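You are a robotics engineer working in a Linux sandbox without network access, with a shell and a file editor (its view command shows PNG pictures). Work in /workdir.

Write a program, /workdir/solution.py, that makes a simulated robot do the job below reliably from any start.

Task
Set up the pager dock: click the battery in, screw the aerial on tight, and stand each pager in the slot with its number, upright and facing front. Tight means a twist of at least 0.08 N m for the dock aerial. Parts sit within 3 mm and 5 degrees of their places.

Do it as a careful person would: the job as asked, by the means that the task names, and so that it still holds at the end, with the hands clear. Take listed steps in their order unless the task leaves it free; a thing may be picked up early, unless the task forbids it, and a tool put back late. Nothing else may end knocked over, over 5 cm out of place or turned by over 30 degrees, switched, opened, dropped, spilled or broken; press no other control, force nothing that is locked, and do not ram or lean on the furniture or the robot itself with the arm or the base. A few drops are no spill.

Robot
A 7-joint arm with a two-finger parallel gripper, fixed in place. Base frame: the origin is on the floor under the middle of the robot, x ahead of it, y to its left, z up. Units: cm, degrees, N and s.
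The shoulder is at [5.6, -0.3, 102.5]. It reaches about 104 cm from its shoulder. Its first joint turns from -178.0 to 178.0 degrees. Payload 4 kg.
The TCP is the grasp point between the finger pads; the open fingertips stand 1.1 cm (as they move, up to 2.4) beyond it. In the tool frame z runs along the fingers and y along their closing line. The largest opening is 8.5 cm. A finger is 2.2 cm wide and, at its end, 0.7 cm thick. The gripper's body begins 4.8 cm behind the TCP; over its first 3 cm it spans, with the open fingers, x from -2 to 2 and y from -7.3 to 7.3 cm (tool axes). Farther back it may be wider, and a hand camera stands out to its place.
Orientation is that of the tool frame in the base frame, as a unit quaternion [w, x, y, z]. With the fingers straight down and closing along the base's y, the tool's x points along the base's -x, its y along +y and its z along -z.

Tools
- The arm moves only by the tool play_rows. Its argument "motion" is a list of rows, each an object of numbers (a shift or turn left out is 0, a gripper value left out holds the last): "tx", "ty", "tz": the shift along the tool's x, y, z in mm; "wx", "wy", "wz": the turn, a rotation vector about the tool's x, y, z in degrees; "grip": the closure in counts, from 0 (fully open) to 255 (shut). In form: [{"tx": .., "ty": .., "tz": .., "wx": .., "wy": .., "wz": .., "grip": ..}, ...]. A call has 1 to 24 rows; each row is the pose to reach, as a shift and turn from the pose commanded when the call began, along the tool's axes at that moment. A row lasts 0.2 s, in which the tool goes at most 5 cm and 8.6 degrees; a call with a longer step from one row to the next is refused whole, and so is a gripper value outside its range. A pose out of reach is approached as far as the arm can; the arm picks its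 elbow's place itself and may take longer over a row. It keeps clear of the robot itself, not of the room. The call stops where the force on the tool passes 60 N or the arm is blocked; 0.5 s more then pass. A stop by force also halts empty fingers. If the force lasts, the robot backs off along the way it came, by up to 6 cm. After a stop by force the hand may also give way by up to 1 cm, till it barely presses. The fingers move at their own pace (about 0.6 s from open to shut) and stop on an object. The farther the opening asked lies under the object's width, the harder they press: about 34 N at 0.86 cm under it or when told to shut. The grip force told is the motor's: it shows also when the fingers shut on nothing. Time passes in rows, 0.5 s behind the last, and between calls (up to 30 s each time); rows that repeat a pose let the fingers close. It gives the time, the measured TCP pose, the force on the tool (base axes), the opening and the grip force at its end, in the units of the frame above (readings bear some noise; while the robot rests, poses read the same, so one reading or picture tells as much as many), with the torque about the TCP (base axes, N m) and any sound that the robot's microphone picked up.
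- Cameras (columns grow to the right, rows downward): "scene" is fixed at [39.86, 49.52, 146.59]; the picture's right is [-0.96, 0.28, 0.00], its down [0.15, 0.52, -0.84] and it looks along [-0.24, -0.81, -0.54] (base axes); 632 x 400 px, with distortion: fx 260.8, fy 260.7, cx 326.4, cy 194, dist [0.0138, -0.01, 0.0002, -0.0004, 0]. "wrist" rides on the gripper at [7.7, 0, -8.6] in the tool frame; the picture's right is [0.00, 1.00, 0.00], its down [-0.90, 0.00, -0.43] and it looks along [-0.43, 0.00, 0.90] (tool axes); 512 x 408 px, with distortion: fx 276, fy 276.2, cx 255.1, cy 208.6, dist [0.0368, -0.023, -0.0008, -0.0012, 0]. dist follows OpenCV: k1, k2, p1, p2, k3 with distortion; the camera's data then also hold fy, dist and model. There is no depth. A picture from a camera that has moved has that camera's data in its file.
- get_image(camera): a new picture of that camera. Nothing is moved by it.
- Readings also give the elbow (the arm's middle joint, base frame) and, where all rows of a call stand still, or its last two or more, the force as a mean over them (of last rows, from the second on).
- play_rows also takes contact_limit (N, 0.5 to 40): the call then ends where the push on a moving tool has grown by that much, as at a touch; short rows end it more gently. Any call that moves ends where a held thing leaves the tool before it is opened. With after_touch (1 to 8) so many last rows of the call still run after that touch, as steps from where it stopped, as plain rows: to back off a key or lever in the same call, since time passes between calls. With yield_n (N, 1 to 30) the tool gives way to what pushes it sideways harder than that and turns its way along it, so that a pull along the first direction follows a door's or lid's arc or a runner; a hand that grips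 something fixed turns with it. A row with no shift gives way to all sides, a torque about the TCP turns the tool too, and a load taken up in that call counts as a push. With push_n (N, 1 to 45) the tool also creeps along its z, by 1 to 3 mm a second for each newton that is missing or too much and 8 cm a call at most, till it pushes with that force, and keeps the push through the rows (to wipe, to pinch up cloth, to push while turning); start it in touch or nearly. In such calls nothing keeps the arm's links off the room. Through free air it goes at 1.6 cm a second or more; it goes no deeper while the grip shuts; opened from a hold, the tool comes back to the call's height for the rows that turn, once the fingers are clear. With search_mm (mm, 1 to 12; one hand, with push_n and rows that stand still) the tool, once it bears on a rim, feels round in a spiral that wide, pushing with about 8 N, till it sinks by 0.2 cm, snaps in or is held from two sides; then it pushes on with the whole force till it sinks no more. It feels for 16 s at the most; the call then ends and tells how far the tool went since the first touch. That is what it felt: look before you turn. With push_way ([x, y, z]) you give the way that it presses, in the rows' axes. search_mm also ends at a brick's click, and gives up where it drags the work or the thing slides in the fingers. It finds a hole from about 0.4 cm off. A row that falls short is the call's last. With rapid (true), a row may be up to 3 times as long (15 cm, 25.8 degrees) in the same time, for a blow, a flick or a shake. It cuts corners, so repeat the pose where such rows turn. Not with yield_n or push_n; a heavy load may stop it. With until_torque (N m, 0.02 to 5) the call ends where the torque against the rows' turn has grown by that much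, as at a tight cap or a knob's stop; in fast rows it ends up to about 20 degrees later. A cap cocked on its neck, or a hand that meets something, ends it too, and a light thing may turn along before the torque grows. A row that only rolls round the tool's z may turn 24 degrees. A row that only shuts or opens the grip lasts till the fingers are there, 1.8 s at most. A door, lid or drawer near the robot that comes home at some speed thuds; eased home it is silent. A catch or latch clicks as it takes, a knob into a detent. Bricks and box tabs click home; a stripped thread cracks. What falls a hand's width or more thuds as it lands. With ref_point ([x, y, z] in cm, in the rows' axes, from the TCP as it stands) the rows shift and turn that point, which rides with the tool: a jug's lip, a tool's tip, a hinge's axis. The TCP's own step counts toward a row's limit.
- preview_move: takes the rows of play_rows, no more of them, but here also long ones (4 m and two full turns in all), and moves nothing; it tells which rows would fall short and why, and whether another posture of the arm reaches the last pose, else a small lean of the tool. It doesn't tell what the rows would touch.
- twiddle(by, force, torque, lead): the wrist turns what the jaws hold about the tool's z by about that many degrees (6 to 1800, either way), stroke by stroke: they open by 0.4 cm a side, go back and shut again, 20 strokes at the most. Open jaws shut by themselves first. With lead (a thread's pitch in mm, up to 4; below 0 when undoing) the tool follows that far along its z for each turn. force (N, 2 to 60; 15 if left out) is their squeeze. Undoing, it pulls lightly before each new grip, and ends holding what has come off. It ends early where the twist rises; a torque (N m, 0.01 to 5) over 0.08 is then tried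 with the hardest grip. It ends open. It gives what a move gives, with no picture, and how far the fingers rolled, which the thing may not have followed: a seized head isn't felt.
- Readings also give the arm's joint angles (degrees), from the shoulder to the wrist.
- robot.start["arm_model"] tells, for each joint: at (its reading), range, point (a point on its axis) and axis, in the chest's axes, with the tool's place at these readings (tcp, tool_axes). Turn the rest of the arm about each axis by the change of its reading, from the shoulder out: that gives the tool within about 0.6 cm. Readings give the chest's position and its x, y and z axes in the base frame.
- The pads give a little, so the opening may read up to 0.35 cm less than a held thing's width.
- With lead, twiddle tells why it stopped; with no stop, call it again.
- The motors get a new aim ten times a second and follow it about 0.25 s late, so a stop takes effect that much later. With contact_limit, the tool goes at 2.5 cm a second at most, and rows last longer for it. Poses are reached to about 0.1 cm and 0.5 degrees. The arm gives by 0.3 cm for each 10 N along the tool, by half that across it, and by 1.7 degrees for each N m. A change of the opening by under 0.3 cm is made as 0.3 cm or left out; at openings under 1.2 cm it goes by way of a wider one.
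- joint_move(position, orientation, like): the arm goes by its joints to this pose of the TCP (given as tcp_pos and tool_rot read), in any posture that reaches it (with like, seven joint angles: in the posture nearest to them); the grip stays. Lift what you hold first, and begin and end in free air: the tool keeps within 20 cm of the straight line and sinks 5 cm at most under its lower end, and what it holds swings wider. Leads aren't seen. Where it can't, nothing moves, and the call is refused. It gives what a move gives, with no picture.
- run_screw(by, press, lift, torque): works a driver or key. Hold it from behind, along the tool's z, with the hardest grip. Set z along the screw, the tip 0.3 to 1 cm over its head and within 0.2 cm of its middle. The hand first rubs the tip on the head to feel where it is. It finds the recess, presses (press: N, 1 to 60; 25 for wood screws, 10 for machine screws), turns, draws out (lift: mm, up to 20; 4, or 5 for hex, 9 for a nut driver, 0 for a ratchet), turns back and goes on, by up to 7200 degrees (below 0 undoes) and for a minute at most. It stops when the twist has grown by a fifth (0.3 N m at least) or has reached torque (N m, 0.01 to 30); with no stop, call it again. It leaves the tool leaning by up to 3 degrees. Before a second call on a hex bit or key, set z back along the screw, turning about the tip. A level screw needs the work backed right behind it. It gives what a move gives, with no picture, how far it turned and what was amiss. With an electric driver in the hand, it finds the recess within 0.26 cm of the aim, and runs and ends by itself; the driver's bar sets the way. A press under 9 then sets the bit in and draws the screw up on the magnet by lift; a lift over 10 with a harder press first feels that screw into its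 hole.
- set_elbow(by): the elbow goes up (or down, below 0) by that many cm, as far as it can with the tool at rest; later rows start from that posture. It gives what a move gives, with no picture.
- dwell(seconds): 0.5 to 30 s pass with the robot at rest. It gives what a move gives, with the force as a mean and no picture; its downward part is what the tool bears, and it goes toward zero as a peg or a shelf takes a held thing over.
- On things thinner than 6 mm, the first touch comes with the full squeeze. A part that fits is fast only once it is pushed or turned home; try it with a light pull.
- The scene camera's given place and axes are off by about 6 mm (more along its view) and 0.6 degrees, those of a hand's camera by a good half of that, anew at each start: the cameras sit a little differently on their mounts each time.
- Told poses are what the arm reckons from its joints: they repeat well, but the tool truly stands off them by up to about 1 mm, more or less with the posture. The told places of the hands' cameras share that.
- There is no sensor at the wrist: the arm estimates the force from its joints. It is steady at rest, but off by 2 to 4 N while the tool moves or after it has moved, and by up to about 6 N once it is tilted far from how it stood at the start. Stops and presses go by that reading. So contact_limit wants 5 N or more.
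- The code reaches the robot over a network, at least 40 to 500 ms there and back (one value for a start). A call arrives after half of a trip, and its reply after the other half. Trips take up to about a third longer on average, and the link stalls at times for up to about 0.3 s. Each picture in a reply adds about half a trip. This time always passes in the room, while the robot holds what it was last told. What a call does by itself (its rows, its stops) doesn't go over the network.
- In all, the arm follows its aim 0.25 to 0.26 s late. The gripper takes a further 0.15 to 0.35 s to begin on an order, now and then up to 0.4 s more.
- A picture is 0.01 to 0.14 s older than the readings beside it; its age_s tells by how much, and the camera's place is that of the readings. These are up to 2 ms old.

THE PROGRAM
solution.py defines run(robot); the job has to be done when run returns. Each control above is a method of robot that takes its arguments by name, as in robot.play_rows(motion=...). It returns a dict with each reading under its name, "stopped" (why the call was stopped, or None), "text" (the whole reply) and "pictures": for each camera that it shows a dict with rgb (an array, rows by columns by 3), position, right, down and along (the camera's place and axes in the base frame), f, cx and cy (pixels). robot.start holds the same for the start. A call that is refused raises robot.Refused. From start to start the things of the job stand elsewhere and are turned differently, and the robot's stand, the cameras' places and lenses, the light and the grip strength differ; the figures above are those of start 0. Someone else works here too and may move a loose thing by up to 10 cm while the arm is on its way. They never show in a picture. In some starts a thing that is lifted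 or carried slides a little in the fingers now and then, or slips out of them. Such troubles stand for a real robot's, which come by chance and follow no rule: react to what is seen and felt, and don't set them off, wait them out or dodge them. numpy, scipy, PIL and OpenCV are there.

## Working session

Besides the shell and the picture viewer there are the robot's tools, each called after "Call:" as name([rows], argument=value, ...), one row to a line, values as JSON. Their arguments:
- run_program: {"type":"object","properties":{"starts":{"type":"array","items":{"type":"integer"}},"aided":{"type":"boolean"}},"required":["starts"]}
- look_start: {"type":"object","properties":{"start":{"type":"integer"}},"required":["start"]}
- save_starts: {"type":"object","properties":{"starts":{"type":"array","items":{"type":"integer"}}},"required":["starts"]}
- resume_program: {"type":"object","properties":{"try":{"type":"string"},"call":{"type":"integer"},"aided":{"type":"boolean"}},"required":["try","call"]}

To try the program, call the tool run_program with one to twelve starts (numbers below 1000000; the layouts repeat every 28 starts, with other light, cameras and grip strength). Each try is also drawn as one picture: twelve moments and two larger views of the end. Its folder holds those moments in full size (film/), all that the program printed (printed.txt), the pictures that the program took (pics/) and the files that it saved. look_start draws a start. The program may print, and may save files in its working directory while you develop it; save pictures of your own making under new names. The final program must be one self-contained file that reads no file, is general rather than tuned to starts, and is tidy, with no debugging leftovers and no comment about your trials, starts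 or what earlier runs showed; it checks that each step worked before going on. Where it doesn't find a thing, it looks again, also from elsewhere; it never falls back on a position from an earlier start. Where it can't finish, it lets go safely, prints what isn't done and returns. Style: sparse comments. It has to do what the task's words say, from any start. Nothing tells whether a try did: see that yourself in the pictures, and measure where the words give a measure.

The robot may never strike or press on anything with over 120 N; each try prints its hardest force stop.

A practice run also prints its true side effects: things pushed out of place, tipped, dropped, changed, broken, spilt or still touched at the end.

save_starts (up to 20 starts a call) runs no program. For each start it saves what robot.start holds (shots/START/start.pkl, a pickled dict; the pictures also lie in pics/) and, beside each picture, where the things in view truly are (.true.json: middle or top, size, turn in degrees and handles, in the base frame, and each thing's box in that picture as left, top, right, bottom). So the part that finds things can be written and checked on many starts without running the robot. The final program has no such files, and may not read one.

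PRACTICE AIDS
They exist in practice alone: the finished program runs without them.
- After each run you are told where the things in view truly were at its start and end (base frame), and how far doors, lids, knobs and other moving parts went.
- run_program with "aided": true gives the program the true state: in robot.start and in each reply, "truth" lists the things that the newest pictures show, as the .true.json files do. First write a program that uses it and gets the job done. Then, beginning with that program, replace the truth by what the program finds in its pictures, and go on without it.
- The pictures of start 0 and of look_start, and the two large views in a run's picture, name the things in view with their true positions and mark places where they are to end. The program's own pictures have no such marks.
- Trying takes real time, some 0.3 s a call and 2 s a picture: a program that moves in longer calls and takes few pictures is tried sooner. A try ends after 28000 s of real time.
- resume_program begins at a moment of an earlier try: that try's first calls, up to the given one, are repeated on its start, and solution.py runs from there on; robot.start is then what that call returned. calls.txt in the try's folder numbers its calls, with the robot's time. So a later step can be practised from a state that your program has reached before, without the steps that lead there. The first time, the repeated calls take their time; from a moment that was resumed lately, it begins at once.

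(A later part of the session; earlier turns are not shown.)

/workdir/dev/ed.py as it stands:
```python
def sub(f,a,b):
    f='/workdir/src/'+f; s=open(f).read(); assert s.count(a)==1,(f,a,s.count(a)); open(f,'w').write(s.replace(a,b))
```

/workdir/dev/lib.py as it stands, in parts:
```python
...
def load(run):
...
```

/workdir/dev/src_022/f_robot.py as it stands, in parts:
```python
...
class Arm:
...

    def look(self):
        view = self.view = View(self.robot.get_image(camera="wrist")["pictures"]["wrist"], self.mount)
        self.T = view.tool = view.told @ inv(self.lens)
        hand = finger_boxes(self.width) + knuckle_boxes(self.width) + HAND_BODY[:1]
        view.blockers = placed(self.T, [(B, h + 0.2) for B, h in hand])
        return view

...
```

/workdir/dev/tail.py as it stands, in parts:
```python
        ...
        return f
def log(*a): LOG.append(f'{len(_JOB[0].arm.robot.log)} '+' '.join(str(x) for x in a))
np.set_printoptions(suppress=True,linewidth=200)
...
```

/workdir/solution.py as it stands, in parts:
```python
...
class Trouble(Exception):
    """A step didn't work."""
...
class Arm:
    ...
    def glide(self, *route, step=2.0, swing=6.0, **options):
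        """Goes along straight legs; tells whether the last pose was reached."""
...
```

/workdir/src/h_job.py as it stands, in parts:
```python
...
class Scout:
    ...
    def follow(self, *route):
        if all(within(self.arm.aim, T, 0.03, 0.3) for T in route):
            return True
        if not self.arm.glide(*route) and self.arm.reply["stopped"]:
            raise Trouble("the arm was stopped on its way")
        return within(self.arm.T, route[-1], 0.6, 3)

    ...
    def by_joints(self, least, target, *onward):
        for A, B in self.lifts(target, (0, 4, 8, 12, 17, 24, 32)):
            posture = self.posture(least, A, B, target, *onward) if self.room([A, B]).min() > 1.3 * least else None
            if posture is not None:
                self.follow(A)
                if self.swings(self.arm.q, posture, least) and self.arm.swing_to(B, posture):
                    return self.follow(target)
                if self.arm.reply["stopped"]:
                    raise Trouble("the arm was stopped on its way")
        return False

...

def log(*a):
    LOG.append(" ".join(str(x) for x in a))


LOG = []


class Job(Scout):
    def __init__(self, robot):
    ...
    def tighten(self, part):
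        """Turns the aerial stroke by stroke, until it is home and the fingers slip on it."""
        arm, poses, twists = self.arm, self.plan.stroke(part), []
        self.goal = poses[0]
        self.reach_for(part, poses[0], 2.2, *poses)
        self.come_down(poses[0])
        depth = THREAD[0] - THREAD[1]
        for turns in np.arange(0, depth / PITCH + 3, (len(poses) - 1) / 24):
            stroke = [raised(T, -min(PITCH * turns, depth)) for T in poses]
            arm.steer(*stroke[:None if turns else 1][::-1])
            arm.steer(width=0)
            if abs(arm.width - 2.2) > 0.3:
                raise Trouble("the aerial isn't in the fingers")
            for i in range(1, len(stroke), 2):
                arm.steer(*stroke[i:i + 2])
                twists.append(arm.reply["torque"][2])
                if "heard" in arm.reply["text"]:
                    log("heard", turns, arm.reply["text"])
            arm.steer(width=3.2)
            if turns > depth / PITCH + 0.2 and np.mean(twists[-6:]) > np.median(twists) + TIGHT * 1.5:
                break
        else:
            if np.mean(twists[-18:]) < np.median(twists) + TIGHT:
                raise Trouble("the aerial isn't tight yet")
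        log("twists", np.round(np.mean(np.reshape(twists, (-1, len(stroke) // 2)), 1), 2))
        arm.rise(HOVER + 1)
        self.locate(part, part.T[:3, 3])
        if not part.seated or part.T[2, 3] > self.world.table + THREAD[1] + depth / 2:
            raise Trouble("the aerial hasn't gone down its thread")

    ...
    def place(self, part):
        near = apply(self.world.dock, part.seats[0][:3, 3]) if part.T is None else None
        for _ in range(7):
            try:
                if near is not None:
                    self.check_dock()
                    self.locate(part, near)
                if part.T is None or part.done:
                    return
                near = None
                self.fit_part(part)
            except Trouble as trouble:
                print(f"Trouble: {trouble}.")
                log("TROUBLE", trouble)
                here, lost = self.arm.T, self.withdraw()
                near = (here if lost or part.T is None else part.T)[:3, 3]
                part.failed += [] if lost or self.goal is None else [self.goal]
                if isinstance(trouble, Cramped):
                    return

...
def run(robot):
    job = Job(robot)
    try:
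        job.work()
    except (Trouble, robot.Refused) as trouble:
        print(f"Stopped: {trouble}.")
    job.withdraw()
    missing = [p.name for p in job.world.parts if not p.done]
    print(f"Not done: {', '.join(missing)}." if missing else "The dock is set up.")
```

```bash
cd /workdir; cat src/d_parts.py src/e_find.py | cut -c1-200 | head -330
```

```text
# ---------------------------------------------------------------- the parts' shapes

PLATE_TOP, SLEEVE_TOP, BAY_TOP, STUD_TOP = 2.2, 4.4, 2.9, 3.4
THREAD = (2.95, 2.55)  # the height of the aerial's foot where the thread takes, and when it is home
PITCH, TIGHT = 0.1, 0.08  # cm, N m
SLOTS = {n + 1: (3.6 if n >= 4 else -3.6, -7.78 + 3.4 * (n % 4)) for n in range(8)}
BAY, STUD = (-3.0, 7.54), (5.5, 7.73)
DOCK_BOXES = [box((-9, 9), (-10, 10), (0, PLATE_TOP)), box((-6.2, -1), (-8.85, 3.5), (0, SLEEVE_TOP)),
              box((1, 6.2), (-8.85, 3.5), (0, SLEEVE_TOP)), box((-6.1, 0.1), (5.4, 9.7), (0, BAY_TOP)),
              box((5.1, 5.9), (7.3, 8.1), (0, STUD_TOP))]
PAGER_BOXES = [box((-2.25, 2.25), (-4.6, 4.6), (-0.75, 0.75))]  # y towards the top end, z out of the face
BATTERY_BOXES = [box((-2.75, 2.75), (-1.75, 1.75), (-1.1, 1.1))]  # x along the lettering
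AERIAL_BOXES = [box((-1.05, 1.05), (-1.05, 1.05), (0, 2)), box((-0.5, 0.5), (-0.5, 0.5), (2, 7))]
AERIAL_LYING = shift(z=1.09) @ turn(x=-97)  # on its side, the tip towards +y
LABEL = np.array(rectangle((-1.65, 1.65), (-0.27, 3.08), 0.75))
RED_BAR = np.array(rectangle((-1.83, 1.83), (3.48, 4.16), 0.75))
GRAZING = 0.22  # seen flatter than this, a pager's face mirrors what lies behind it
CAP = np.array([(-2.2, 2.2), (4.36, 4.55), (-0.68, 0.68)])
DIGITS = """
....:++... ..::+++:.. ..:+++:... ...:++++.. .:++++++.. ...:+++:.. .:++++++:. ..::+++...
...:##+... ..+####+:. .:+####+.. ...+###+.. .:#####+.. ..+####+.. .:######:. ..+####+..
..:###+... .:##++##:. .:##++##.. ...+###+.. .:##+:::.. .:+#++##:. .:+++###:. .:##++##:.
..:+##+... .:##::##+. .:#+::##:. ..:####+.. .:##:::... .:##::++:. ....:+#+.. .:##::##:.
....+#+... .:#+::##:. ..::.+##:. ..:#++#+.. .:##+++:.. .:##:.::.. ....:##+.. .:##::##:.
....+#+... .:::::##:. ....+##+.. ..+#:+#+.. .:#####+.. .:##+++:.. ....+##:.. .:+####+..
....+#+... ....:+#+:. ....+##+.. ..+#:+#+.. .:++:+##:. .:#####+:. ...:+#+... ..+####+..
....+#+... ....:##:.. ....:+#+:. .:#+:+#+.. ..::.:##:. .:##++##:. ...:##:... .:##++##:.
....+#+... ...:##+... .:::.:##:. .:#+.+#+.. .:::.:##:. .:##::##:. ...+##:... .:##::##:.
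....+#+... ..:+#+.... .+#+::##:. .+##+###:. .:#+::##:. .:##::##+. ...+#+.... .:##::##:.
....+#+:.. ..+##:.... .:#+::##:. .+######+. .:##::##:. .:##::##:. ..:##+.... .:##::##:.
....+#+... .:###+++:. .:##++#+:. .::::+##:. .:##+##+:. .:+##+##:. ..:##:.... .:######:.
....+#+... .:######:. .:+####:.. .....+#+.. ..+####:.. ..+####+.. ..+##:.... ..+####+..
....:++... .:::++++:. ..::+::... .....:+:.. ...::::... ...::::... ..:+:..... ...:++:...
"""


def standardised(a):
    a = np.ravel(a) - np.mean(a)
    return a / (np.linalg.norm(a) + 1e-6)


DIGIT_INK = np.array([standardised([".:+#".index(c) for row in DIGITS.split()[n::8] for c in row]) for n in range(8)])


def rim(corners, channel=GREY, step=0.5):
    return outline(corners, channel, 0, step, inset=0.3)


def dock_shape():
    rims, solids = [], []
    for (x, y), a, b, wall, top in ([(c, 2.58, 1.06, 0.27, SLEEVE_TOP) for c in SLOTS.values()]
                                    + [(BAY, 3.12, 2.12, 0.31, BAY_TOP)]):
        z = (PLATE_TOP, top)
        for s in (-1, 1):
            solids += [box((x + s * a, x + s * (a - wall)), (y - b, y + b), z),
                       box((x - a, x + a), (y + s * b, y + s * (b - wall)), z)]
        rims += [rim(rectangle((x - a + w, x + a - w), (y - b + w, y + b - w), h)) for w in (0, wall) for h in z]
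    return Shape(outline(ring(0.77, 2.45, 6, 30) + [*STUD, 0], YELLOW, 1), np.concatenate(rims), solids)


def block_rims(half, channel, step):
    x, y, z = half
    sides = [[(-x, s, -z), (x, s, -z), (x, s, z), (-x, s, z)] for s in (-y, y)]
    rims = np.concatenate([rim(c, channel, step) for c in sides + [rectangle((-x, x), (-y, y), s) for s in (-z, z)]])
    return np.unique(np.round(rims[:, :3], 3), axis=0, return_index=True)[1], rims


def block_shape(boxes, channel, sign, rounding, marks=None):
    index, rims = block_rims(boxes[0][1] - rounding, channel, 0.3)
    return Shape(marks, rims[index], [(boxes[0][0], boxes[0][1] - rounding)], sign)


def finger_shape():
    rows = []
    for s in (-1, 1):
        y = s * (FULL_OPEN / 2 + 0.043)
        rows += [(-1.1, y, z, 0, 0, 1, -1, 0, 0, GREY) for z in np.linspace(-2.4, 0.5, 20)]
        rows += [(x, y, 1.16, 1, 0, 0, 0, 0, 1, GREY) for x in np.linspace(-0.5, 0.5, 10)]
        rows += [(0.865, y + s * k, 1.16, 0, 1, 0, 0, 0, 1, GREY) for k in np.linspace(0.2, 0.55, 6)]
    return Shape(np.array(rows))


def aerial_shape(view, T):
    """The aerial's outline as this view sees it."""
    eye = apply(inv(T), view.eye)
    facing, rows = heading(eye), []

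    def add(r, z, angle, limb):
        out = np.array([np.cos(np.radians(angle)), np.sin(np.radians(angle)), 0])
        rows.append(np.r_[r * out + z * UP, UP if limb else np.cross(UP, out), out, GREY])

    for r, z in [(1.08, z) for z in np.arange(0.2, 1.5, 0.2)] + [(0.635 - 0.027 * z, z) for z in np.arange(2.3, 6.7, 0.2)]:
        for s in (-1, 1):
            add(r, z, facing + s * np.degrees(np.arccos(min(r / np.hypot(*eye[:2]), 1))), True)
    for z, a in itertools.product((0, 2), np.linspace(-72, 72, 13)):
        add(1.07 - 0.03 * z, z, facing + a + 180 * ((eye[2] > z) == (z > 0)), False)
    sight = unit(eye - 6.6 * UP)
    across = unit(np.cross(UP, sight))
    for a in np.radians(np.linspace(20, 160, 7)):
        out = np.cos(a) * across + np.sin(a) * np.cross(sight, across)
        rows.append(np.r_[6.6 * UP + 0.47 * out, np.cross(sight, out), out, GREY])
    E = np.array(rows)
    beyond = eye + 3 * (E[:, :3] - eye)
    on_base = E[:, 2] < 2.01
    covered = np.where(on_base, hidden(eye, beyond, [(AERIAL_BOXES[1][0], AERIAL_BOXES[1][1] + [0.2, 0.2, -0.1])]),
                       hidden(eye, beyond, [(AERIAL_BOXES[0][0], AERIAL_BOXES[0][1] + 0.15)]))
    return Shape(E[~covered], silhouette=True)


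def pager_shape(view, T):
    """The pager's print where it is in good view, else the outlines of its red cap and its body."""
    eye, rows = apply(inv(T), view.eye), []
    if unit(eye)[2] > 0.35:
        return PAGER_FACE
    for axis, side in ((0, 0), (0, 1), (1, 1), (2, 0), (2, 1)):
        if (eye[axis] - CAP[axis, side]) * (2 * side - 1) > 0.3:
            face = np.roll(rectangle(CAP[axis - 2], CAP[axis - 1], CAP[axis, side]), axis + 1, 1)
            rows.append(outline(face, RED, 1, 0.25, 0.15))
    rows = np.concatenate(rows + [PAGER_FACE.marks[:None if unit(eye)[2] > GRAZING else 0]])
    _, index, count = np.unique(np.round(rows[:, :3], 2), axis=0, return_index=True, return_counts=True)
    return Shape(rows[index[count == 1]], PAGER_BLOCK.rims, PAGER_BLOCK.solids)


def lettering_marks():
    """The tops and feet of the battery's two lines of lettering, and the sides of its upright strokes."""
    lines = ((0.87, -1, (-2.0, -1.8, -1.17, -0.75, -0.5, -0.15, 0.1, 0.45, 0.7, 1.05, 1.25)),
             (0.2, 1, (-2.0, -1.8, -0.61, -0.02, 0.45, 0.7, 1.02, 1.84)),
             (-0.55, -1, (-2.05, -1.52, -0.38, -0.08, 0.24, 0.55)), (-0.95, 1, (-1.05, -0.38, -0.08, 0.24, 0.55)))
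    stems = [*itertools.product((-2.06, -0.61, -0.02, 0.39, 1.02), (0.4, 0.65)), (1.84, 0.3), (1.84, 0.4)]
    return np.array([(x, y, 1.1, 1, 0, 0, 0, side, 0, GREY) for y, side, xs in lines for x in xs]
                    + [(x - 0.075 * side, y, 1.1, 0, 1, 0, side, 0, 0, GREY) for x, y in stems for side in (-1, 1)])


def battery_shape(view, T):
    """The battery's outline; where the lettering shows, that stands in for the sides in view, which mirror the ground."""
    eye, half = apply(inv(T), view.eye), BATTERY_BOXES[0][1][:2]
    if unit(eye)[2] < 0.5:
        return BATTERY
    mirroring = (BATTERY.rims[:, :2] * np.sign(eye[:2]) > half - 0.1) & (np.abs(eye[:2]) > half)
    return Shape(LETTERING, BATTERY.rims[~mirroring.any(1)], BATTERY.solids, BATTERY.sign)


def coat(boxes, paint, step, margin):
    """Panels of a paint on boxes, and a halo round them that counts against it. Rows: point, normal, paint."""
    body, halo = panels(boxes, step), panels([(B, h + margin) for B, h in boxes], 1.2 * step)
    rows = np.r_[body * np.repeat([1, 1.5], 3), halo * np.repeat([1, -0.5], 3)]
    return np.c_[rows, np.repeat([1, -1], [len(body), len(halo)]), np.full(len(rows), paint)]


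def pager_coat():
    cap, bar = panels([box(*CAP)], 0.8), panels([box((-1.83, 1.83), (3.48, 4.16), (0.7, 0.75))], 0.8)
    red = np.r_[cap[cap[:, 4] > 0], bar[bar[:, 5] > 0]] * np.repeat([1, 2.5], 3)
    return np.r_[coat(PAGER_BOXES, GREY, 1.0, 0.7), np.c_[red, np.tile([1, RED], (len(red), 1))]]


DOCK = dock_shape()
FINGERS = finger_shape()
BATTERY = block_shape(BATTERY_BOXES, BLUE, 1, 0.05)
LETTERING = lettering_marks()
PAGER_FACE = Shape(np.concatenate(
    [outline(LABEL, GREY, 1, 0.2), outline(RED_BAR, RED, 1, 0.25)]
    + [outline(rectangle((s * 0.5, s * 0.93), (-4.4, -3.8), 0.75), YELLOW, 1, 0.15, 0.13) for s in (-1, 1)]),
    solids=PAGER_BOXES)
PAGER_BLOCK = block_shape(PAGER_BOXES, GREY, -1, 0.05)
PAGER_COAT = pager_coat()
BATTERY_COAT = coat(BATTERY_BOXES, BLUE, 0.9, 0.6)
AERIAL_COAT = coat([(B, h * [0.85, 0.85, 1]) for B, h in AERIAL_BOXES], GREY, 0.7, 0.4)


# ---------------------------------------------------------------- finding things in pictures

FLAT = (1.0, 1.0, 0, 0, 0, 5)
FREE = (1.0, 1.0, 1.0, 15, 15, 10)
FLIPS = [np.eye(4), turn(x=180), turn(y=180), turn(z=180)]


def shape_for(shape, view, T):
    return shape(view, T) if callable(shape) else shape


def refine(views, shape, T, slack=FLAT, reaches=(4, 3, 2, 2), others=(), axes=None, bloom=0.0):
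    """Fits a thing's pose, moving it along the given axes (the room's, if none) about its origin."""
    A = pose(np.eye(3) if axes is None else axes[:3, :3], T[:3, 3])
    used = np.flatnonzero(slack)
    spread, rest = np.eye(6)[used], inv(A) @ T

    def moved(v):
        return A @ nudge(v @ spread) @ rest

    jobs = [(w, shape_for(shape, w, T), others, lambda v, w=w: (moved(v), w.cam))
            for w in views if w.inside(w.project(T[:3, 3]), -60)]
    v, share = fit(jobs, np.array(slack)[used], reaches, bloom) if jobs else (np.zeros(len(used)), 0.0)
    return moved(v), share


def label_corners(view):
    """The corners of every white label with a red bar above it."""
    grey, found = view.layers[..., GREY], []
    bar = np.float32([[(x, 3.82) for x in np.linspace(-1.4, 1.4, 7)], [(x, 1.4) for x in (-1.3, 1.3, -1.2, 1.2, -1.1, 1.1, 1.3)]])
    for level in (0.6, 0.45, 0.8, 0.3, 1.0, 1.2, 0.2):
        for c in cv2.findContours((grey > level).astype(np.uint8), cv2.RETR_LIST, cv2.CHAIN_APPROX_SIMPLE)[0]:
            area = cv2.contourArea(c, oriented=True)
            if not 130 < -area < 40000:
                continue
            hull = cv2.convexHull(c, clockwise=True)
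            quad = cv2.approxPolyDP(hull, 0.045 * cv2.arcLength(hull, True), True)[:, 0].astype(np.float32)
            if len(quad) != 4 or not 0.7 < -area / cv2.contourArea(quad) < 1.35:
                continue
            if any(np.linalg.norm(quad.mean(0) - q.mean(0)) < 4 for q in found):
                continue
            redness = []
            for k in range(4):
                H = cv2.getPerspectiveTransform(np.float32(LABEL[:, :2]), np.roll(quad, k, 0))
                c = view.sample(view.colour, cv2.perspectiveTransform(bar, H))
                red = np.median((c[..., 0] - c[..., 1]) / (c[..., 0] + 0.08), 1)
                redness.append(red[0] - red[1])
            if max(redness) > 0.13:
                found.append(np.roll(quad, np.argmax(redness), 0))
    return found


def label_poses(view, quad):
    _, turns, shifts, _ = cv2.solvePnPGeneric(LABEL - 0.75 * UP, quad.astype(float), view.K, view.dist, flags=cv2.SOLVEPNP_IPPE)
    return [view.cam @ pose(cv2.Rodrigues(r)[0], t.ravel()) @ shift(z=-0.75) for r, t in zip(turns, shifts)]


def read_digit(view, T):
    """How well each of the digits 1 to 8 matches a pager's label."""
    ink = view.patch(T @ shift(z=0.75), np.linspace(-0.9, 0.9, 10), np.linspace(2.7, 0.1, 14))[..., GREY]
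    return DIGIT_INK @ standardised(-ink)


def find_pagers(view, table=None):
    """The pose and digit match of each pager whose label shows."""
    found = []
    for quad in label_corners(view):
        T, share = None, 0.0
        if table is not None:
            X = view.on_level(quad, table + 1.5)
            if np.abs(np.linalg.norm(X - np.roll(X, 1, 0), axis=1) - 3.2).max() < 0.7:
                up = X[2] + X[3] - X[0] - X[1] + np.cross(UP, X[1] + X[2] - X[0] - X[3])
                T, share = refine([view], PAGER_FACE, shift(*X.mean(0)) @ turn(z=heading(up) - 90) @ shift(*-LABEL.mean(0)))
        if share < 0.75:
            for start in label_poses(view, quad):
                loose, agree = refine([view], PAGER_FACE, start, (3, 3, 3, 20, 20, 20), (4, 3, 3, 2, 2))
                if agree > share + 0.15 * (T is not None and table is not None):
                    T, share = loose, agree
        if share > 0.55 and view.sees(apply(T, LABEL * [0.6, 1, 1])).all():
            digits = read_digit(view, T)
            if digits.max() > 0.65:
                found.append((T, digits))
    return found


def find_dock(view, table, least=0.45):
    """The dock's pose by its plan view, or None."""
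    res, size = 0.5, 180
    plan = np.ones((46, 42, 2), np.float32) * np.float32([0.85, 0.9])
    x, y = np.meshgrid((np.arange(42) - 20.5) * res, (np.arange(46) - 22.5) * res)
    plan[(np.abs(x) < 9) & (np.abs(y) < 10)] = (1, 0)
    for cx, cy, a, b, shade in [(*c, 2.7, 1.3, 0.4) for c in SLOTS.values()] + [(*BAY, 3.2, 2.2, 0.5), (*BAY, 2.6, 1.6, 0.9)]:
        plan[(np.abs(x - cx) < a) & (np.abs(y - cy) < b), 0] = shade
    plan[np.hypot(x - STUD[0], y - STUD[1]) < 0.8] = (0.6, 1.5)
    centre = view.on_level(view.K[:2, 2] * [1, 0.8], table + 3)[0]
    axis = (np.arange(size) - (size - 1) / 2) * res
    layers = np.dstack([view.layers[..., GREY], 4 * view.layers[..., YELLOW]]).clip(-1, 1.3)
    guesses = []
    for yaw in range(0, 360, 5):
        T = shift(*centre) @ turn(z=yaw)
        match = cv2.matchTemplate(view.patch(T, axis, axis, layers), plan, cv2.TM_CCOEFF_NORMED)
        _, score, _, (i, j) = cv2.minMaxLoc(match)
        guesses.append((score, T @ shift(axis[i] + 20.5 * res, axis[j] + 22.5 * res, -3)))
    score, T = max(guesses, key=lambda g: g[0])
    if score < least:
        return None
    T, share = max((refine([view], DOCK, T @ shift(y=dy), (2, 2, 2, 0, 0, 5), (7, 5, 4, 3, 2, 2)) for dy in (0, -1.2, 1.2)),
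                   key=lambda f: f[1])
    return T if share > least and view.sees(apply(T, [(*STUD, 3), (*BAY, 3), (0, -4, 4)])).all() else None


def calibrate(views, dock, pagers, mount):
    """The hand camera's true mounting and the dock's pose, from the dock, the lying pagers and the open fingers."""
    def camera(w, v):
        return w.told @ mount @ nudge(v[:6])

    def dock_at(v):
        return dock @ shift(*v[6:9]) @ turn(z=v[9])

    def pager_at(k, v):
        x, y, yaw = v[10 + 3 * k:13 + 3 * k]
        return raised(pagers[k], v[8]) @ shift(x, y) @ turn(z=yaw)

    jobs = [(w, DOCK, (), lambda v, w=w: (dock_at(v), camera(w, v))) for w in views]
    jobs += [(w.unblocked(), FINGERS, (), lambda v, w=w: (w.tool, camera(w, v))) for w in views]
    jobs += [(w, PAGER_FACE, (), lambda v, w=w, k=k: (pager_at(k, v), camera(w, v)))
             for w in views for k, T in enumerate(pagers) if w.sees(apply(T, LABEL)).all()]
    v, share = fit(jobs, [0.4] * 6 + [1, 1, 1, 2] + [1, 1, 2] * len(pagers), (4, 3, 2, 2) if pagers else (7, 5, 4, 3, 2, 2), 1.0)
    return mount @ nudge(v[:6]), dock_at(v), share


def blobs(mask, least):
    n, labels, stats, _ = cv2.connectedComponentsWithStats(mask.astype(np.uint8))
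    return [np.argwhere(labels == k)[:, ::-1].astype(float) for k in range(1, n) if stats[k, cv2.CC_STAT_AREA] >= least]


def covered(view, boxes, grow=2):
    """The pixels that these boxes cover."""
    mask = np.zeros(view.rgb.shape[:2], np.uint8)
    for B, h in boxes:
        uv = view.project(apply(B, np.array(list(itertools.product((-1, 1), repeat=3))) * h))
        if (uv > -999).all():
            cv2.fillConvexPoly(mask, cv2.convexHull(np.round(uv).astype(np.int32)), 1)
    return cv2.dilate(mask, np.ones((2 * grow + 1,) * 2, np.uint8)) > 0


def seen_size(view, pixels, z):
    """The middle of a blob at height z, and its area across the line of sight."""
    X = view.on_level(pixels.mean(0), z)[0]
    depth = (X - view.eye) @ view.cam[:3, 2]
    return X, len(pixels) * (depth / view.K[0, 0]) ** 2 * depth / np.linalg.norm(X - view.eye)


def distinct(guesses, gap):
    kept = []
    for T in guesses:
        if not any(within(T, K, gap, 30) for K in kept):
            kept.append(T)
    return kept
```

```bash
cd /workdir; cat src/d_parts.py src/e_find.py | cut -c1-200 | tail -n +331
```

```text
def lettering(views, T):
    """Above 0 where the battery's large lettering lies on its +z face the right way round, below 0 if turned about."""
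    contrast = []
    for w in views:
        if unit(w.eye - T[:3, 3]) @ T[:3, 2] > 0.4 and w.sees(apply(T, rectangle((-2, 2), (-1, 1), 1.1))).all():
            c = w.patch(T @ shift(z=1.1), np.linspace(-2, 2, 25), np.array([0.5, 0.3, -0.3, -0.5]), w.colour)
            pale = (c[..., 0] / (c[..., 2] + 0.02)).mean(1)
            contrast.append(pale[:2].mean() - pale[2:].mean())
    return np.median(contrast) if contrast else 0.0


def by_lettering(views, T):
    return max((T @ F for F in FLIPS), key=lambda T: lettering(views, T))


def find_battery(views, world):
    """The battery's pose as it lies on the table, or None."""
    table, others, spots = world.table, world.dark(), []
    for w in views:
        c = w.colour
        mask = (c[..., 2] - c[..., 0] > 0.3 * c[..., 2] + 0.03) & ~covered(w, w.blockers)
        for pixels in blobs(cv2.morphologyEx(mask.astype(np.uint8), cv2.MORPH_CLOSE, np.ones((7, 7))), 120):
            X, area = seen_size(w, pixels, table + 1.3)
            if 9 < area < 34 and world.may_lie(X, w):
                spots.append((w, shift(X[0], X[1], table)))
    best = (None, 0.6)
    for spot in distinct([T for _, T in spots], 1.5):
        first = next(w for w, T in spots if T is spot)
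        for rest in (shift(z=1.1), shift(z=1.75) @ turn(x=90), shift(z=2.75) @ turn(y=90)):
            T, share = max((refine([first], BATTERY, spot @ turn(z=a) @ rest, (1, 1, 0, 0, 0, 20), (8, 6, 4, 2), others)
                            for a in range(0, 180, 30)), key=lambda f: f[1])
            if share > 0.5:
                best = max(best, refine(views, BATTERY, T, others=others), key=lambda f: f[1])
            if share > 0.8:
                break
    if best[0] is None:
        return None
    return by_lettering(views, best[0])


def find_aerial(views, world):
    """The aerial's pose as it stands or lies on the table, or None."""
    table, others, guesses = world.table, world.dark(), []
    for w in views:
        grey = w.layers[..., GREY]
        mask = (grey < 0.55 * cv2.morphologyEx(grey, cv2.MORPH_CLOSE, np.ones((61, 61)))) & ~covered(w, w.blockers + others, 3)
        for pixels in blobs(mask, 80):
            X, area = seen_size(w, pixels, table + 1.5)
            if not (2.5 < area < 16 and world.may_lie(X, w)):
                continue
            inner = np.zeros(mask.shape, np.uint8)
            inner[pixels[:, 1].astype(int), pixels[:, 0].astype(int)] = 1
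            _, depth, _, thickest = cv2.minMaxLoc(cv2.distanceTransform(inner, cv2.DIST_L2, 5))
            base = w.on_level(np.array(thickest, float), table + 1.05)[0]
            if not 0.6 < depth * ((base - w.eye) @ w.cam[:3, 2]) / w.K[0, 0] < 1.6:
                continue
            tip = w.on_level(pixels[np.linalg.norm(pixels - thickest, axis=1).argmax()], table + 0.5)[0]
            spot = shift(base[0], base[1], table)
            guesses.append((w, spot))
            if 4.5 < np.linalg.norm(tip - base) < 7.5:
                guesses.append((w, spot @ turn(z=heading(tip - base) - 90) @ shift(y=-1.1) @ AERIAL_LYING))
    rough = [refine([w], aerial_shape, T, (1, 1, 0, 0, 0, 8 * (T[2, 2] < 0.5)), (5, 3, 2), others) for w, T in guesses]
    best = (None, 0.6)
    for T in distinct([T for T, share in sorted(rough, key=lambda f: -f[1]) if share > 0.55], 1)[:6]:
        best = max(best, refine(views, aerial_shape, T, (1, 1, 0, 0, 0, 5 * (T[2, 2] < 0.5)), others=others), key=lambda f: f[1])
    return best[0]


def evidence(view, dock, things):
    """For each paint, a picture that is 1 where it shows on something unknown, -1 where it is missing, else 0."""
    (r, g, b), grey = np.moveaxis(view.colour, -1, 0), view.layers[..., GREY]
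    plate, walls = covered(view, placed(dock, DOCK_BOXES[:1])), covered(view, placed(dock, DOCK.solids), 1)
    taken, tint = covered(view, view.blockers + things), cv2.blur((r - b) / (r + b + 0.1), (3, 3))
    red, blue = [cv2.morphologyEx(np.uint8(m), cv2.MORPH_CLOSE, np.ones((n, n))) > 0
                 for m, n in ((r - g > 0.25 * r + 0.03, 5), (b - r > 0.3 * b + 0.03, 9))]
    odd = (grey < 0.38) | red | (~plate & (tint < np.percentile(tint[grey > np.median(grey)], 70) - 0.055))
    table = np.zeros(grey.shape, np.uint8)
    bare = cv2.findNonZero(cv2.morphologyEx(np.uint8(~odd & ~taken | plate), cv2.MORPH_OPEN, np.ones((9, 9))))
    if bare is not None:
        cv2.fillConvexPoly(table, cv2.convexHull(bare), 1)
    maps = np.dstack([np.where(walls, 0, 2.0 * odd - 1) * table, np.where(red, 1, walls - 1), np.where(blue, 1, walls - 1)])
    return cv2.GaussianBlur(np.float32(maps * ~taken[..., None]), (0, 0), 1.5)


def likeness(sights, coat, poses):
    """How much of a coat at each pose agrees with the evidence, less what doesn't; about 1.5 at best."""
    X, N = apply(poses, coat[:, :3]), coat[:, 3:6] @ poses[:, :3, :3].transpose(0, 2, 1)
    total = 0
    for view, maps in sights:
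        uv = view.project(X)
        facing = np.maximum(0, coat[:, 6] * (N * unit(view.eye - poses[:, None, :3, 3])).sum(-1)) * coat[:, 6]
        total = total + (view.sample(maps, uv)[:, np.arange(len(coat)), coat[:, 7].astype(int)] * facing * view.inside(uv)).sum(1)
    return total / len(sights) / (np.linalg.norm(coat[coat[:, 6] > 0, 3:6], axis=1).sum() / 6)


def stirred(poses, steps, pivot):
    """Poses shifted and turned along the room's axes, about a point of their own."""
    T, D = poses @ shift(*pivot), nudge(steps)
    D[..., :3, :3], D[..., :3, 3] = D[..., :3, :3] @ T[..., :3, :3], D[..., :3, 3] + T[..., :3, 3]
    return D @ shift(*-pivot)


def climb(merit, spots, rests, pivot, rng):
    """The best poses that a random search finds, beginning with the pivot on each spot."""
    n = len(spots)
    poses = stirred(np.array(rests)[rng.integers(len(rests), size=n)], np.eye(6)[5] * rng.uniform(0, 360, (n, 1)), pivot)
    tilts = rng.normal(size=(n, 3)) * rng.choice([0, 30], (n, 1))
    poses = stirred(poses, np.c_[spots - apply(poses, [pivot])[:, 0], tilts], pivot)
    merits, flips = merit(poses), np.array([shift(*pivot) @ F @ shift(*-pivot) for F in FLIPS])
    for count, size in zip(np.geomspace(40, 6, 20).astype(int), np.geomspace(1, 0.12, 20)):
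        poses = poses[np.argsort(-merits)[:count], None]
        steps = rng.normal(size=(count, 28, 6)) * (rng.random((count, 28, 6)) < 0.5) * size * [1, 1, 1, 15, 15, 15]
        trials = np.concatenate([poses @ flips, stirred(poses, steps, pivot)], 1)
        merits = merit(trials.reshape(-1, 4, 4)).reshape(count, -1)
        poses, merits = trials[np.arange(count), merits.argmax(1)], merits.max(1)
    return poses[np.argsort(-merits)]


def find_stray(views, part, world, near):
    """The pose of a part that lies anyhow and on anything, within 20 cm of a spot; or None."""
    rng, step, pivot = np.random.default_rng(0), 0.6, part.points.mean(0)
    sights = [(w, evidence(w, world.dock, world.things(part))) for w in views]
    corner = np.r_[near[:2] - 21, world.table - 2]
    cells = corner + step * np.moveaxis(np.indices((70, 70, 28)), 0, -1)
    free = np.minimum(world.distance(cells, part), cells[..., 2] - world.table)
    votes = np.array([w.sample(maps[..., int(part.coat[0, 7])], uv) * w.inside(uv)
                      for w, maps in sights for uv in [w.project(cells.reshape(70, -1, 3))]]).reshape(len(views), -1)
    possible = (votes.min(0) > -0.3) & (votes.sum(0) > 1) & ((free > 0.3) & (world.footing(cells) > -2)).ravel()
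    chance = possible * np.exp(-free.ravel() / 2)
    if not chance.any():
        return None
    probes, dark = skin(part.boxes, 2.3), world.dark(part)

    def merit(poses):
        at = np.moveaxis((apply(poses, probes) - corner) / step, -1, 0)
        gap = ndimage.map_coordinates(free, at, order=1, mode="nearest").min(1)
        return likeness(sights, part.coat, poses) - 0.4 * np.maximum(np.abs(gap) - 0.15, 0) - 0.02 * (poses[:, 2, 3] - world.table)

    fits = []
    spots = cells.reshape(-1, 3)[rng.choice(chance.size, 3000, p=chance / chance.sum())]
    for T in distinct(climb(merit, spots, part.rests, pivot, rng), 0.5)[:3]:
        T, share = refine(views, part.shape, part.orient(views, T), FREE, (6, 4, 3, 2, 2), dark)
        T = part.orient(views, T)
        rest = max(part.rests, key=lambda R: R[2, :3] @ T[2, :3])
        swing = Rotation.align_vectors([UP], [T[:3, :3] @ rest[2, :3]])[0].as_rotvec(degrees=True)
        level = stirred(T, np.r_[0, 0, 0, swing], pivot)
        level, agree = refine(views, part.shape, raised(level, world.table + rest[2, 3] - level[2, 3]), others=dark)
        fits += [(S, merit(S[None])[0], share, bonus) for S, share, bonus in ((T, share, 0), (level, agree, 0.15))]
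    T, like, share, _ = max(fits, key=lambda f: sum(f[1:]))
    log("stray", part.name, np.round([f[1:3] for f in fits], 2).tolist())
    return T if like > 0.25 and like + share > 1.1 else None


def standing_points(a, b, table, known):
    """Points above the table that two views, a sideways step apart, agree on."""
    K, size = a.K, a.rgb.shape[1::-1]
    right = unit(b.eye - a.eye)
    down = unit(np.cross(a.cam[:3, 2], right))
    R = np.c_[right, down, np.cross(right, down)]
    flat, free = [], []
    for w in (a, b):
        maps = cv2.initUndistortRectifyMap(K, w.dist, R.T @ w.cam[:3, :3], K, size, cv2.CV_32FC1)
        flat.append(np.pad(cv2.remap(np.uint8(np.clip(w.colour * 170, 0, 255)), *maps, cv2.INTER_LINEAR), ((0, 0), (128, 0), (0, 0))))
        free.append(cv2.remap(np.uint8(~covered(w, w.blockers + known, 5)), *maps, cv2.INTER_NEAREST) > 0)
    matcher = cv2.StereoSGBM_create(0, 128, 7, P1=600, P2=4000, disp12MaxDiff=1, uniquenessRatio=15, speckleWindowSize=120, speckleRange=1)
    shifts = matcher.compute(*flat)[:, 128:] / 16
    left, right = [f[:, 128:].astype(np.float32).mean(2) for f in flat]
    v, u = np.mgrid[:size[1], :size[0]].astype(np.float32)
    there = np.float32(u - shifts)
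    other = cv2.remap(right, there, v, cv2.INTER_LINEAR)

    def spread(p, q):
        return cv2.blur(p * q, (9, 9)) - cv2.blur(p, (9, 9)) * cv2.blur(q, (9, 9))

    agree = spread(left, other) / np.sqrt(np.maximum(spread(left, left) * spread(other, other), 1))
    good = ((shifts > 5) & (agree > 0.9) & (np.abs(cv2.Sobel(left, cv2.CV_32F, 1, 0)) > 25) & free[0] & (there > 6)
            & (u < size[0] - 6) & (cv2.remap(np.uint8(free[1]), there, v, cv2.INTER_NEAREST) > 0))
    depth = K[0, 0] * np.linalg.norm(b.eye - a.eye) / shifts[good]
    X = a.eye + (np.c_[u[good], v[good], np.ones(len(depth))] @ inv(K).T * depth[:, None]) @ R.T
    return X[(X[:, 2] > table + 2) & (depth < 70)]


def bare_top(views, X, sample):
    """Which of a grid of points on the table's level are in view, and which of them look like the sample's points."""
    seen, bare = np.zeros((2, *sample.shape), bool)
    for view in views:
        visible = view.sees(X.reshape(-1, 3)).reshape(sample.shape)
        if (visible & sample).sum() > 50:
            c = np.log(view.sample(cv2.blur(view.colour, (3, 3)), view.project(X)) + 0.02)
            c -= np.median(c[visible & sample], 0)
            seen |= visible
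            bare |= visible & (c.std(-1) < 0.05) & (np.abs(c.mean(-1) + 0.1) < 0.5)
    return seen, bare
```

```bash
cd /workdir; cat dev/ed.py; cat > /tmp/e.py <<'EOF'
exec(open('/workdir/dev/ed.py').read())
f='/workdir/src/h_job.py'
sub(f,'''

def log(*a):
    LOG.append(" ".join(str(x) for x in a))


LOG = []
''','')
sub(f,'''                if "heard" in arm.reply["text"]:
                    log("heard", turns, arm.reply["text"])
''','')
sub(f,'''        if not self.arm.glide(*route) and self.arm.reply["stopped"]:
            raise Trouble("the arm was stopped on its way")
''','''        if not self.arm.glide(*route) and self.arm.reply["stopped"]:
            raise Trouble(self.arm.reply["stopped"])
''')
sub(f,'''                if self.arm.reply["stopped"]:
                    raise Trouble("the arm was stopped on its way")
''','''                if self.arm.reply["stopped"]:
                    raise Trouble(self.arm.reply["stopped"])
''')
EOF
python /tmp/e.py; sed -i 's/^def log(\*a): LOG.append/LOG=[]\ndef log(*a): LOG.append/' dev/tail.py
cat > dev/mk.sh <<'EOF'
#!/bin/sh
cd /workdir
if [ $# -eq 0 ]; then cat src/[a-z]_*.py | grep -v '^ *log(' > solution.py; else cat src/[a-z]_*.py "$@" > solution.py; fi
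python -m py_compile solution.py && rm -rf __pycache__
EOF
grep -n "LOG\|log(" dev/*.py | grep -v "^dev/tail" | cut -c1-160 | head -20; grep -n "log(" src/*.py | cut -c1-110
python - <<'EOF'
import pickle
st,L=pickle.load(open('/workdir/runs/022_start26/log.pkl','rb'))
print(L[334][2]['stopped']); print(L[334][2]['text'])
EOF
```

```text
def sub(f,a,b):
    f='/workdir/src/'+f; s=open(f).read(); assert s.count(a)==1,(f,a,s.count(a)); open(f,'w').write(s.replace(a,b))
dev/batfit.py:12:            j=Job.__new__(Job); j.world=w; j.held=p; j.hold=s['hold'] if hold is None else hold; j.check_grip=lambda:0; j.arm=A(); j.arm.look=l
dev/batfit.py:13:            j.check_hold(); hold=j.hold; print(' ',k,LOG[0],err(v.tool@inv(hold)))
dev/batonly.py:4:    self.place(b); log('clicked',self.clicked); self.arm.look()
dev/dockchk2.py:9:        j.held=None; LOG.clear(); ok=j.refit_dock(v); print(k,ok,LOG,np.round(j.world.dock[:2,3],1),round(heading(j.world.dock[:3,0]),1),tr(v)
dev/drops.py:10:        log('DROP',s.held.name,round(f,2),np.round(apply(inv(s.world.dock),s.arm.T[:3,3]),1))
dev/drops.py:17:    if not part.seated: log('located',part.name,None if part.T is None else (np.round(part.T[:3,3],1).tolist(),np.round(apply(inv(s.world.dock),
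src/e_find.py:311:    log("stray", part.name, np.round([f[1:3] for f in fits], 2).tolist())
src/e_find.py:350:            c = np.log(view.sample(cv2.blur(view.colour, (3, 3)), view.project(X)) + 0.02)
src/h_job.py:233:        log("dock", np.round(offset(world.dock, T)[[0, 1, 5]], 2), round(share, 2))
src/h_job.py:261:            log("seat", part.name, np.round(offset(pose(world.dock[:3, :3], S[:3, 3]), pose(T
src/h_job.py:289:def log(*a):
src/h_job.py:305:        log("sight", np.round(offset(part.T, T)[[0, 1, 5]], 2), round(share, 2))
src/h_job.py:360:            log("hold blind")
src/h_job.py:376:        log("hold", np.round(offset(was, T), 2), round(best, 2), round(np.percentile(moved, 7
src/h_job.py:433:            log("move", part.name, move.final, np.round(move.grasp.G[:3, 2:].T, 1).tolist())
src/h_job.py:459:            log("touch", hop, round(self.height(S), 2))
src/h_job.py:463:                log("in", round(self.height(S), 2))
src/h_job.py:516:                    log("heard", turns, arm.reply["text"])
src/h_job.py:523:        log("twists", np.round(np.mean(np.reshape(twists, (-1, len(stroke) // 2)), 1), 2))
src/h_job.py:574:                log("TROUBLE", trouble)
stopped in row 7: the held thing left the tool; the commanded pose is now the measured one
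t: 696.6
tcp_pos: [49.86, -20.42, 104.22]
tool_rot: [-0.044, 0.752, 0.646, 0.125]
wrist_force: [0.1, 0.0, 1.4]
torque: [0.14, 0.12, -0.09]
width: 2.44
gripper_force: 2.5
joint angles: [-35.3, 24.8, -0.8, 77.3, -15.1, 79.6, 118.8]
elbow: [20.1, -10.59, 140.69]
joints allow a turn about the tool's z of: [330.0, -60.0]
chest position: [0.0, 0.01, 102.48]
chest axes: [[1.0, 0.0, 0.0], [0.0, 1.0, 0.0], [0.0, 0.0, 1.0]]
heard: thud
stopped in row 7: the held thing left the tool; the commanded pose is now the measured oneTraceback (most recent call last):
  File "/tmp/e.py", line 3, in <module>
    sub(f,'''
    ~~~^^^^^^
    
    
    ...<4 lines>...
    LOG = []
    ^^^^^^^^
    ''','')
    ^^^^^^^
  File "<string>", line 2, in sub
FileNotFoundError: [Errno 2] No such file or directory: '/workdir/src//workdir/src/h_job.py'
```

```bash
cd /workdir; cat > /tmp/e.py <<'EOF'
exec(open('/workdir/dev/ed.py').read())
f='h_job.py'
sub(f,'''

def log(*a):
    LOG.append(" ".join(str(x) for x in a))


LOG = []
''','')
sub(f,'''                if "heard" in arm.reply["text"]:
                    log("heard", turns, arm.reply["text"])
''','')
sub(f,'''        if not self.arm.glide(*route) and self.arm.reply["stopped"]:
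            raise Trouble("the arm was stopped on its way")
''','''        if not self.arm.glide(*route):
            self.arm.check_stop()
''')
sub(f,'''                if self.arm.reply["stopped"]:
                    raise Trouble("the arm was stopped on its way")
''','''                self.arm.check_stop()
''')
sub('f_robot.py','''    def look(self):
''','''    def check_stop(self):
        if self.reply["stopped"]:
            raise Trouble("the arm " + self.reply["stopped"].split(";")[0])

    def look(self):
''')
sub(f,'''            except Trouble as trouble:
''','''            except (Trouble, self.arm.robot.Refused) as trouble:
''')
sub(f,'''    except (Trouble, robot.Refused) as trouble:
        print(f"Stopped: {trouble}.")
''','''    except Exception as error:
        print(f"Stopped: {error}.")
''')
EOF
python /tmp/e.py; dev/mk.sh; grep -n "log\b\|LOG" solution.py; python -m pyflakes solution.py 2>&1 | head; sed -n '/^HOPS/,/^class Job/p' solution.py; grep -n "by_joints(self" -A 12 solution.py; cp solution.py dev/final_a.py; dev/mk.sh dev/tail.py; wc -l dev/final_a.py
```

```text
936:            c = np.log(view.sample(cv2.blur(view.colour, (3, 3)), view.project(X)) + 0.02)
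python3.13: No module named pyflakes
HOPS = [(0, 0), (0, 0), (0, 0.13), (0, -0.13), (0.12, 0), (-0.12, 0), (0, 0.26), (0, -0.26),
        (0.18, 0.18), (-0.18, -0.18), (0.18, -0.18), (-0.18, 0.18), (0, 0)]
PRESSES = (13, 20, 27, 35, 43)


class Job(Scout):
1440:    def by_joints(self, least, target, *onward):
1441-        for A, B in self.lifts(target, (0, 4, 8, 12, 17, 24, 32)):
1442-            posture = self.posture(least, A, B, target, *onward) if self.room([A, B]).min() > 1.3 * least else None
1443-            if posture is not None:
1444-                self.follow(A)
1445-                if self.swings(self.arm.q, posture, least) and self.arm.swing_to(B, posture):
1446-                    return self.follow(target)
1447-                self.arm.check_stop()
1448-        return False
1449-
1450-    def posture(self, least, start, *poses):
1451-        """Joint angles for the first of the poses that lead on well to the others, or None."""
1452-        arm = self.arm
1950 dev/final_a.py
```

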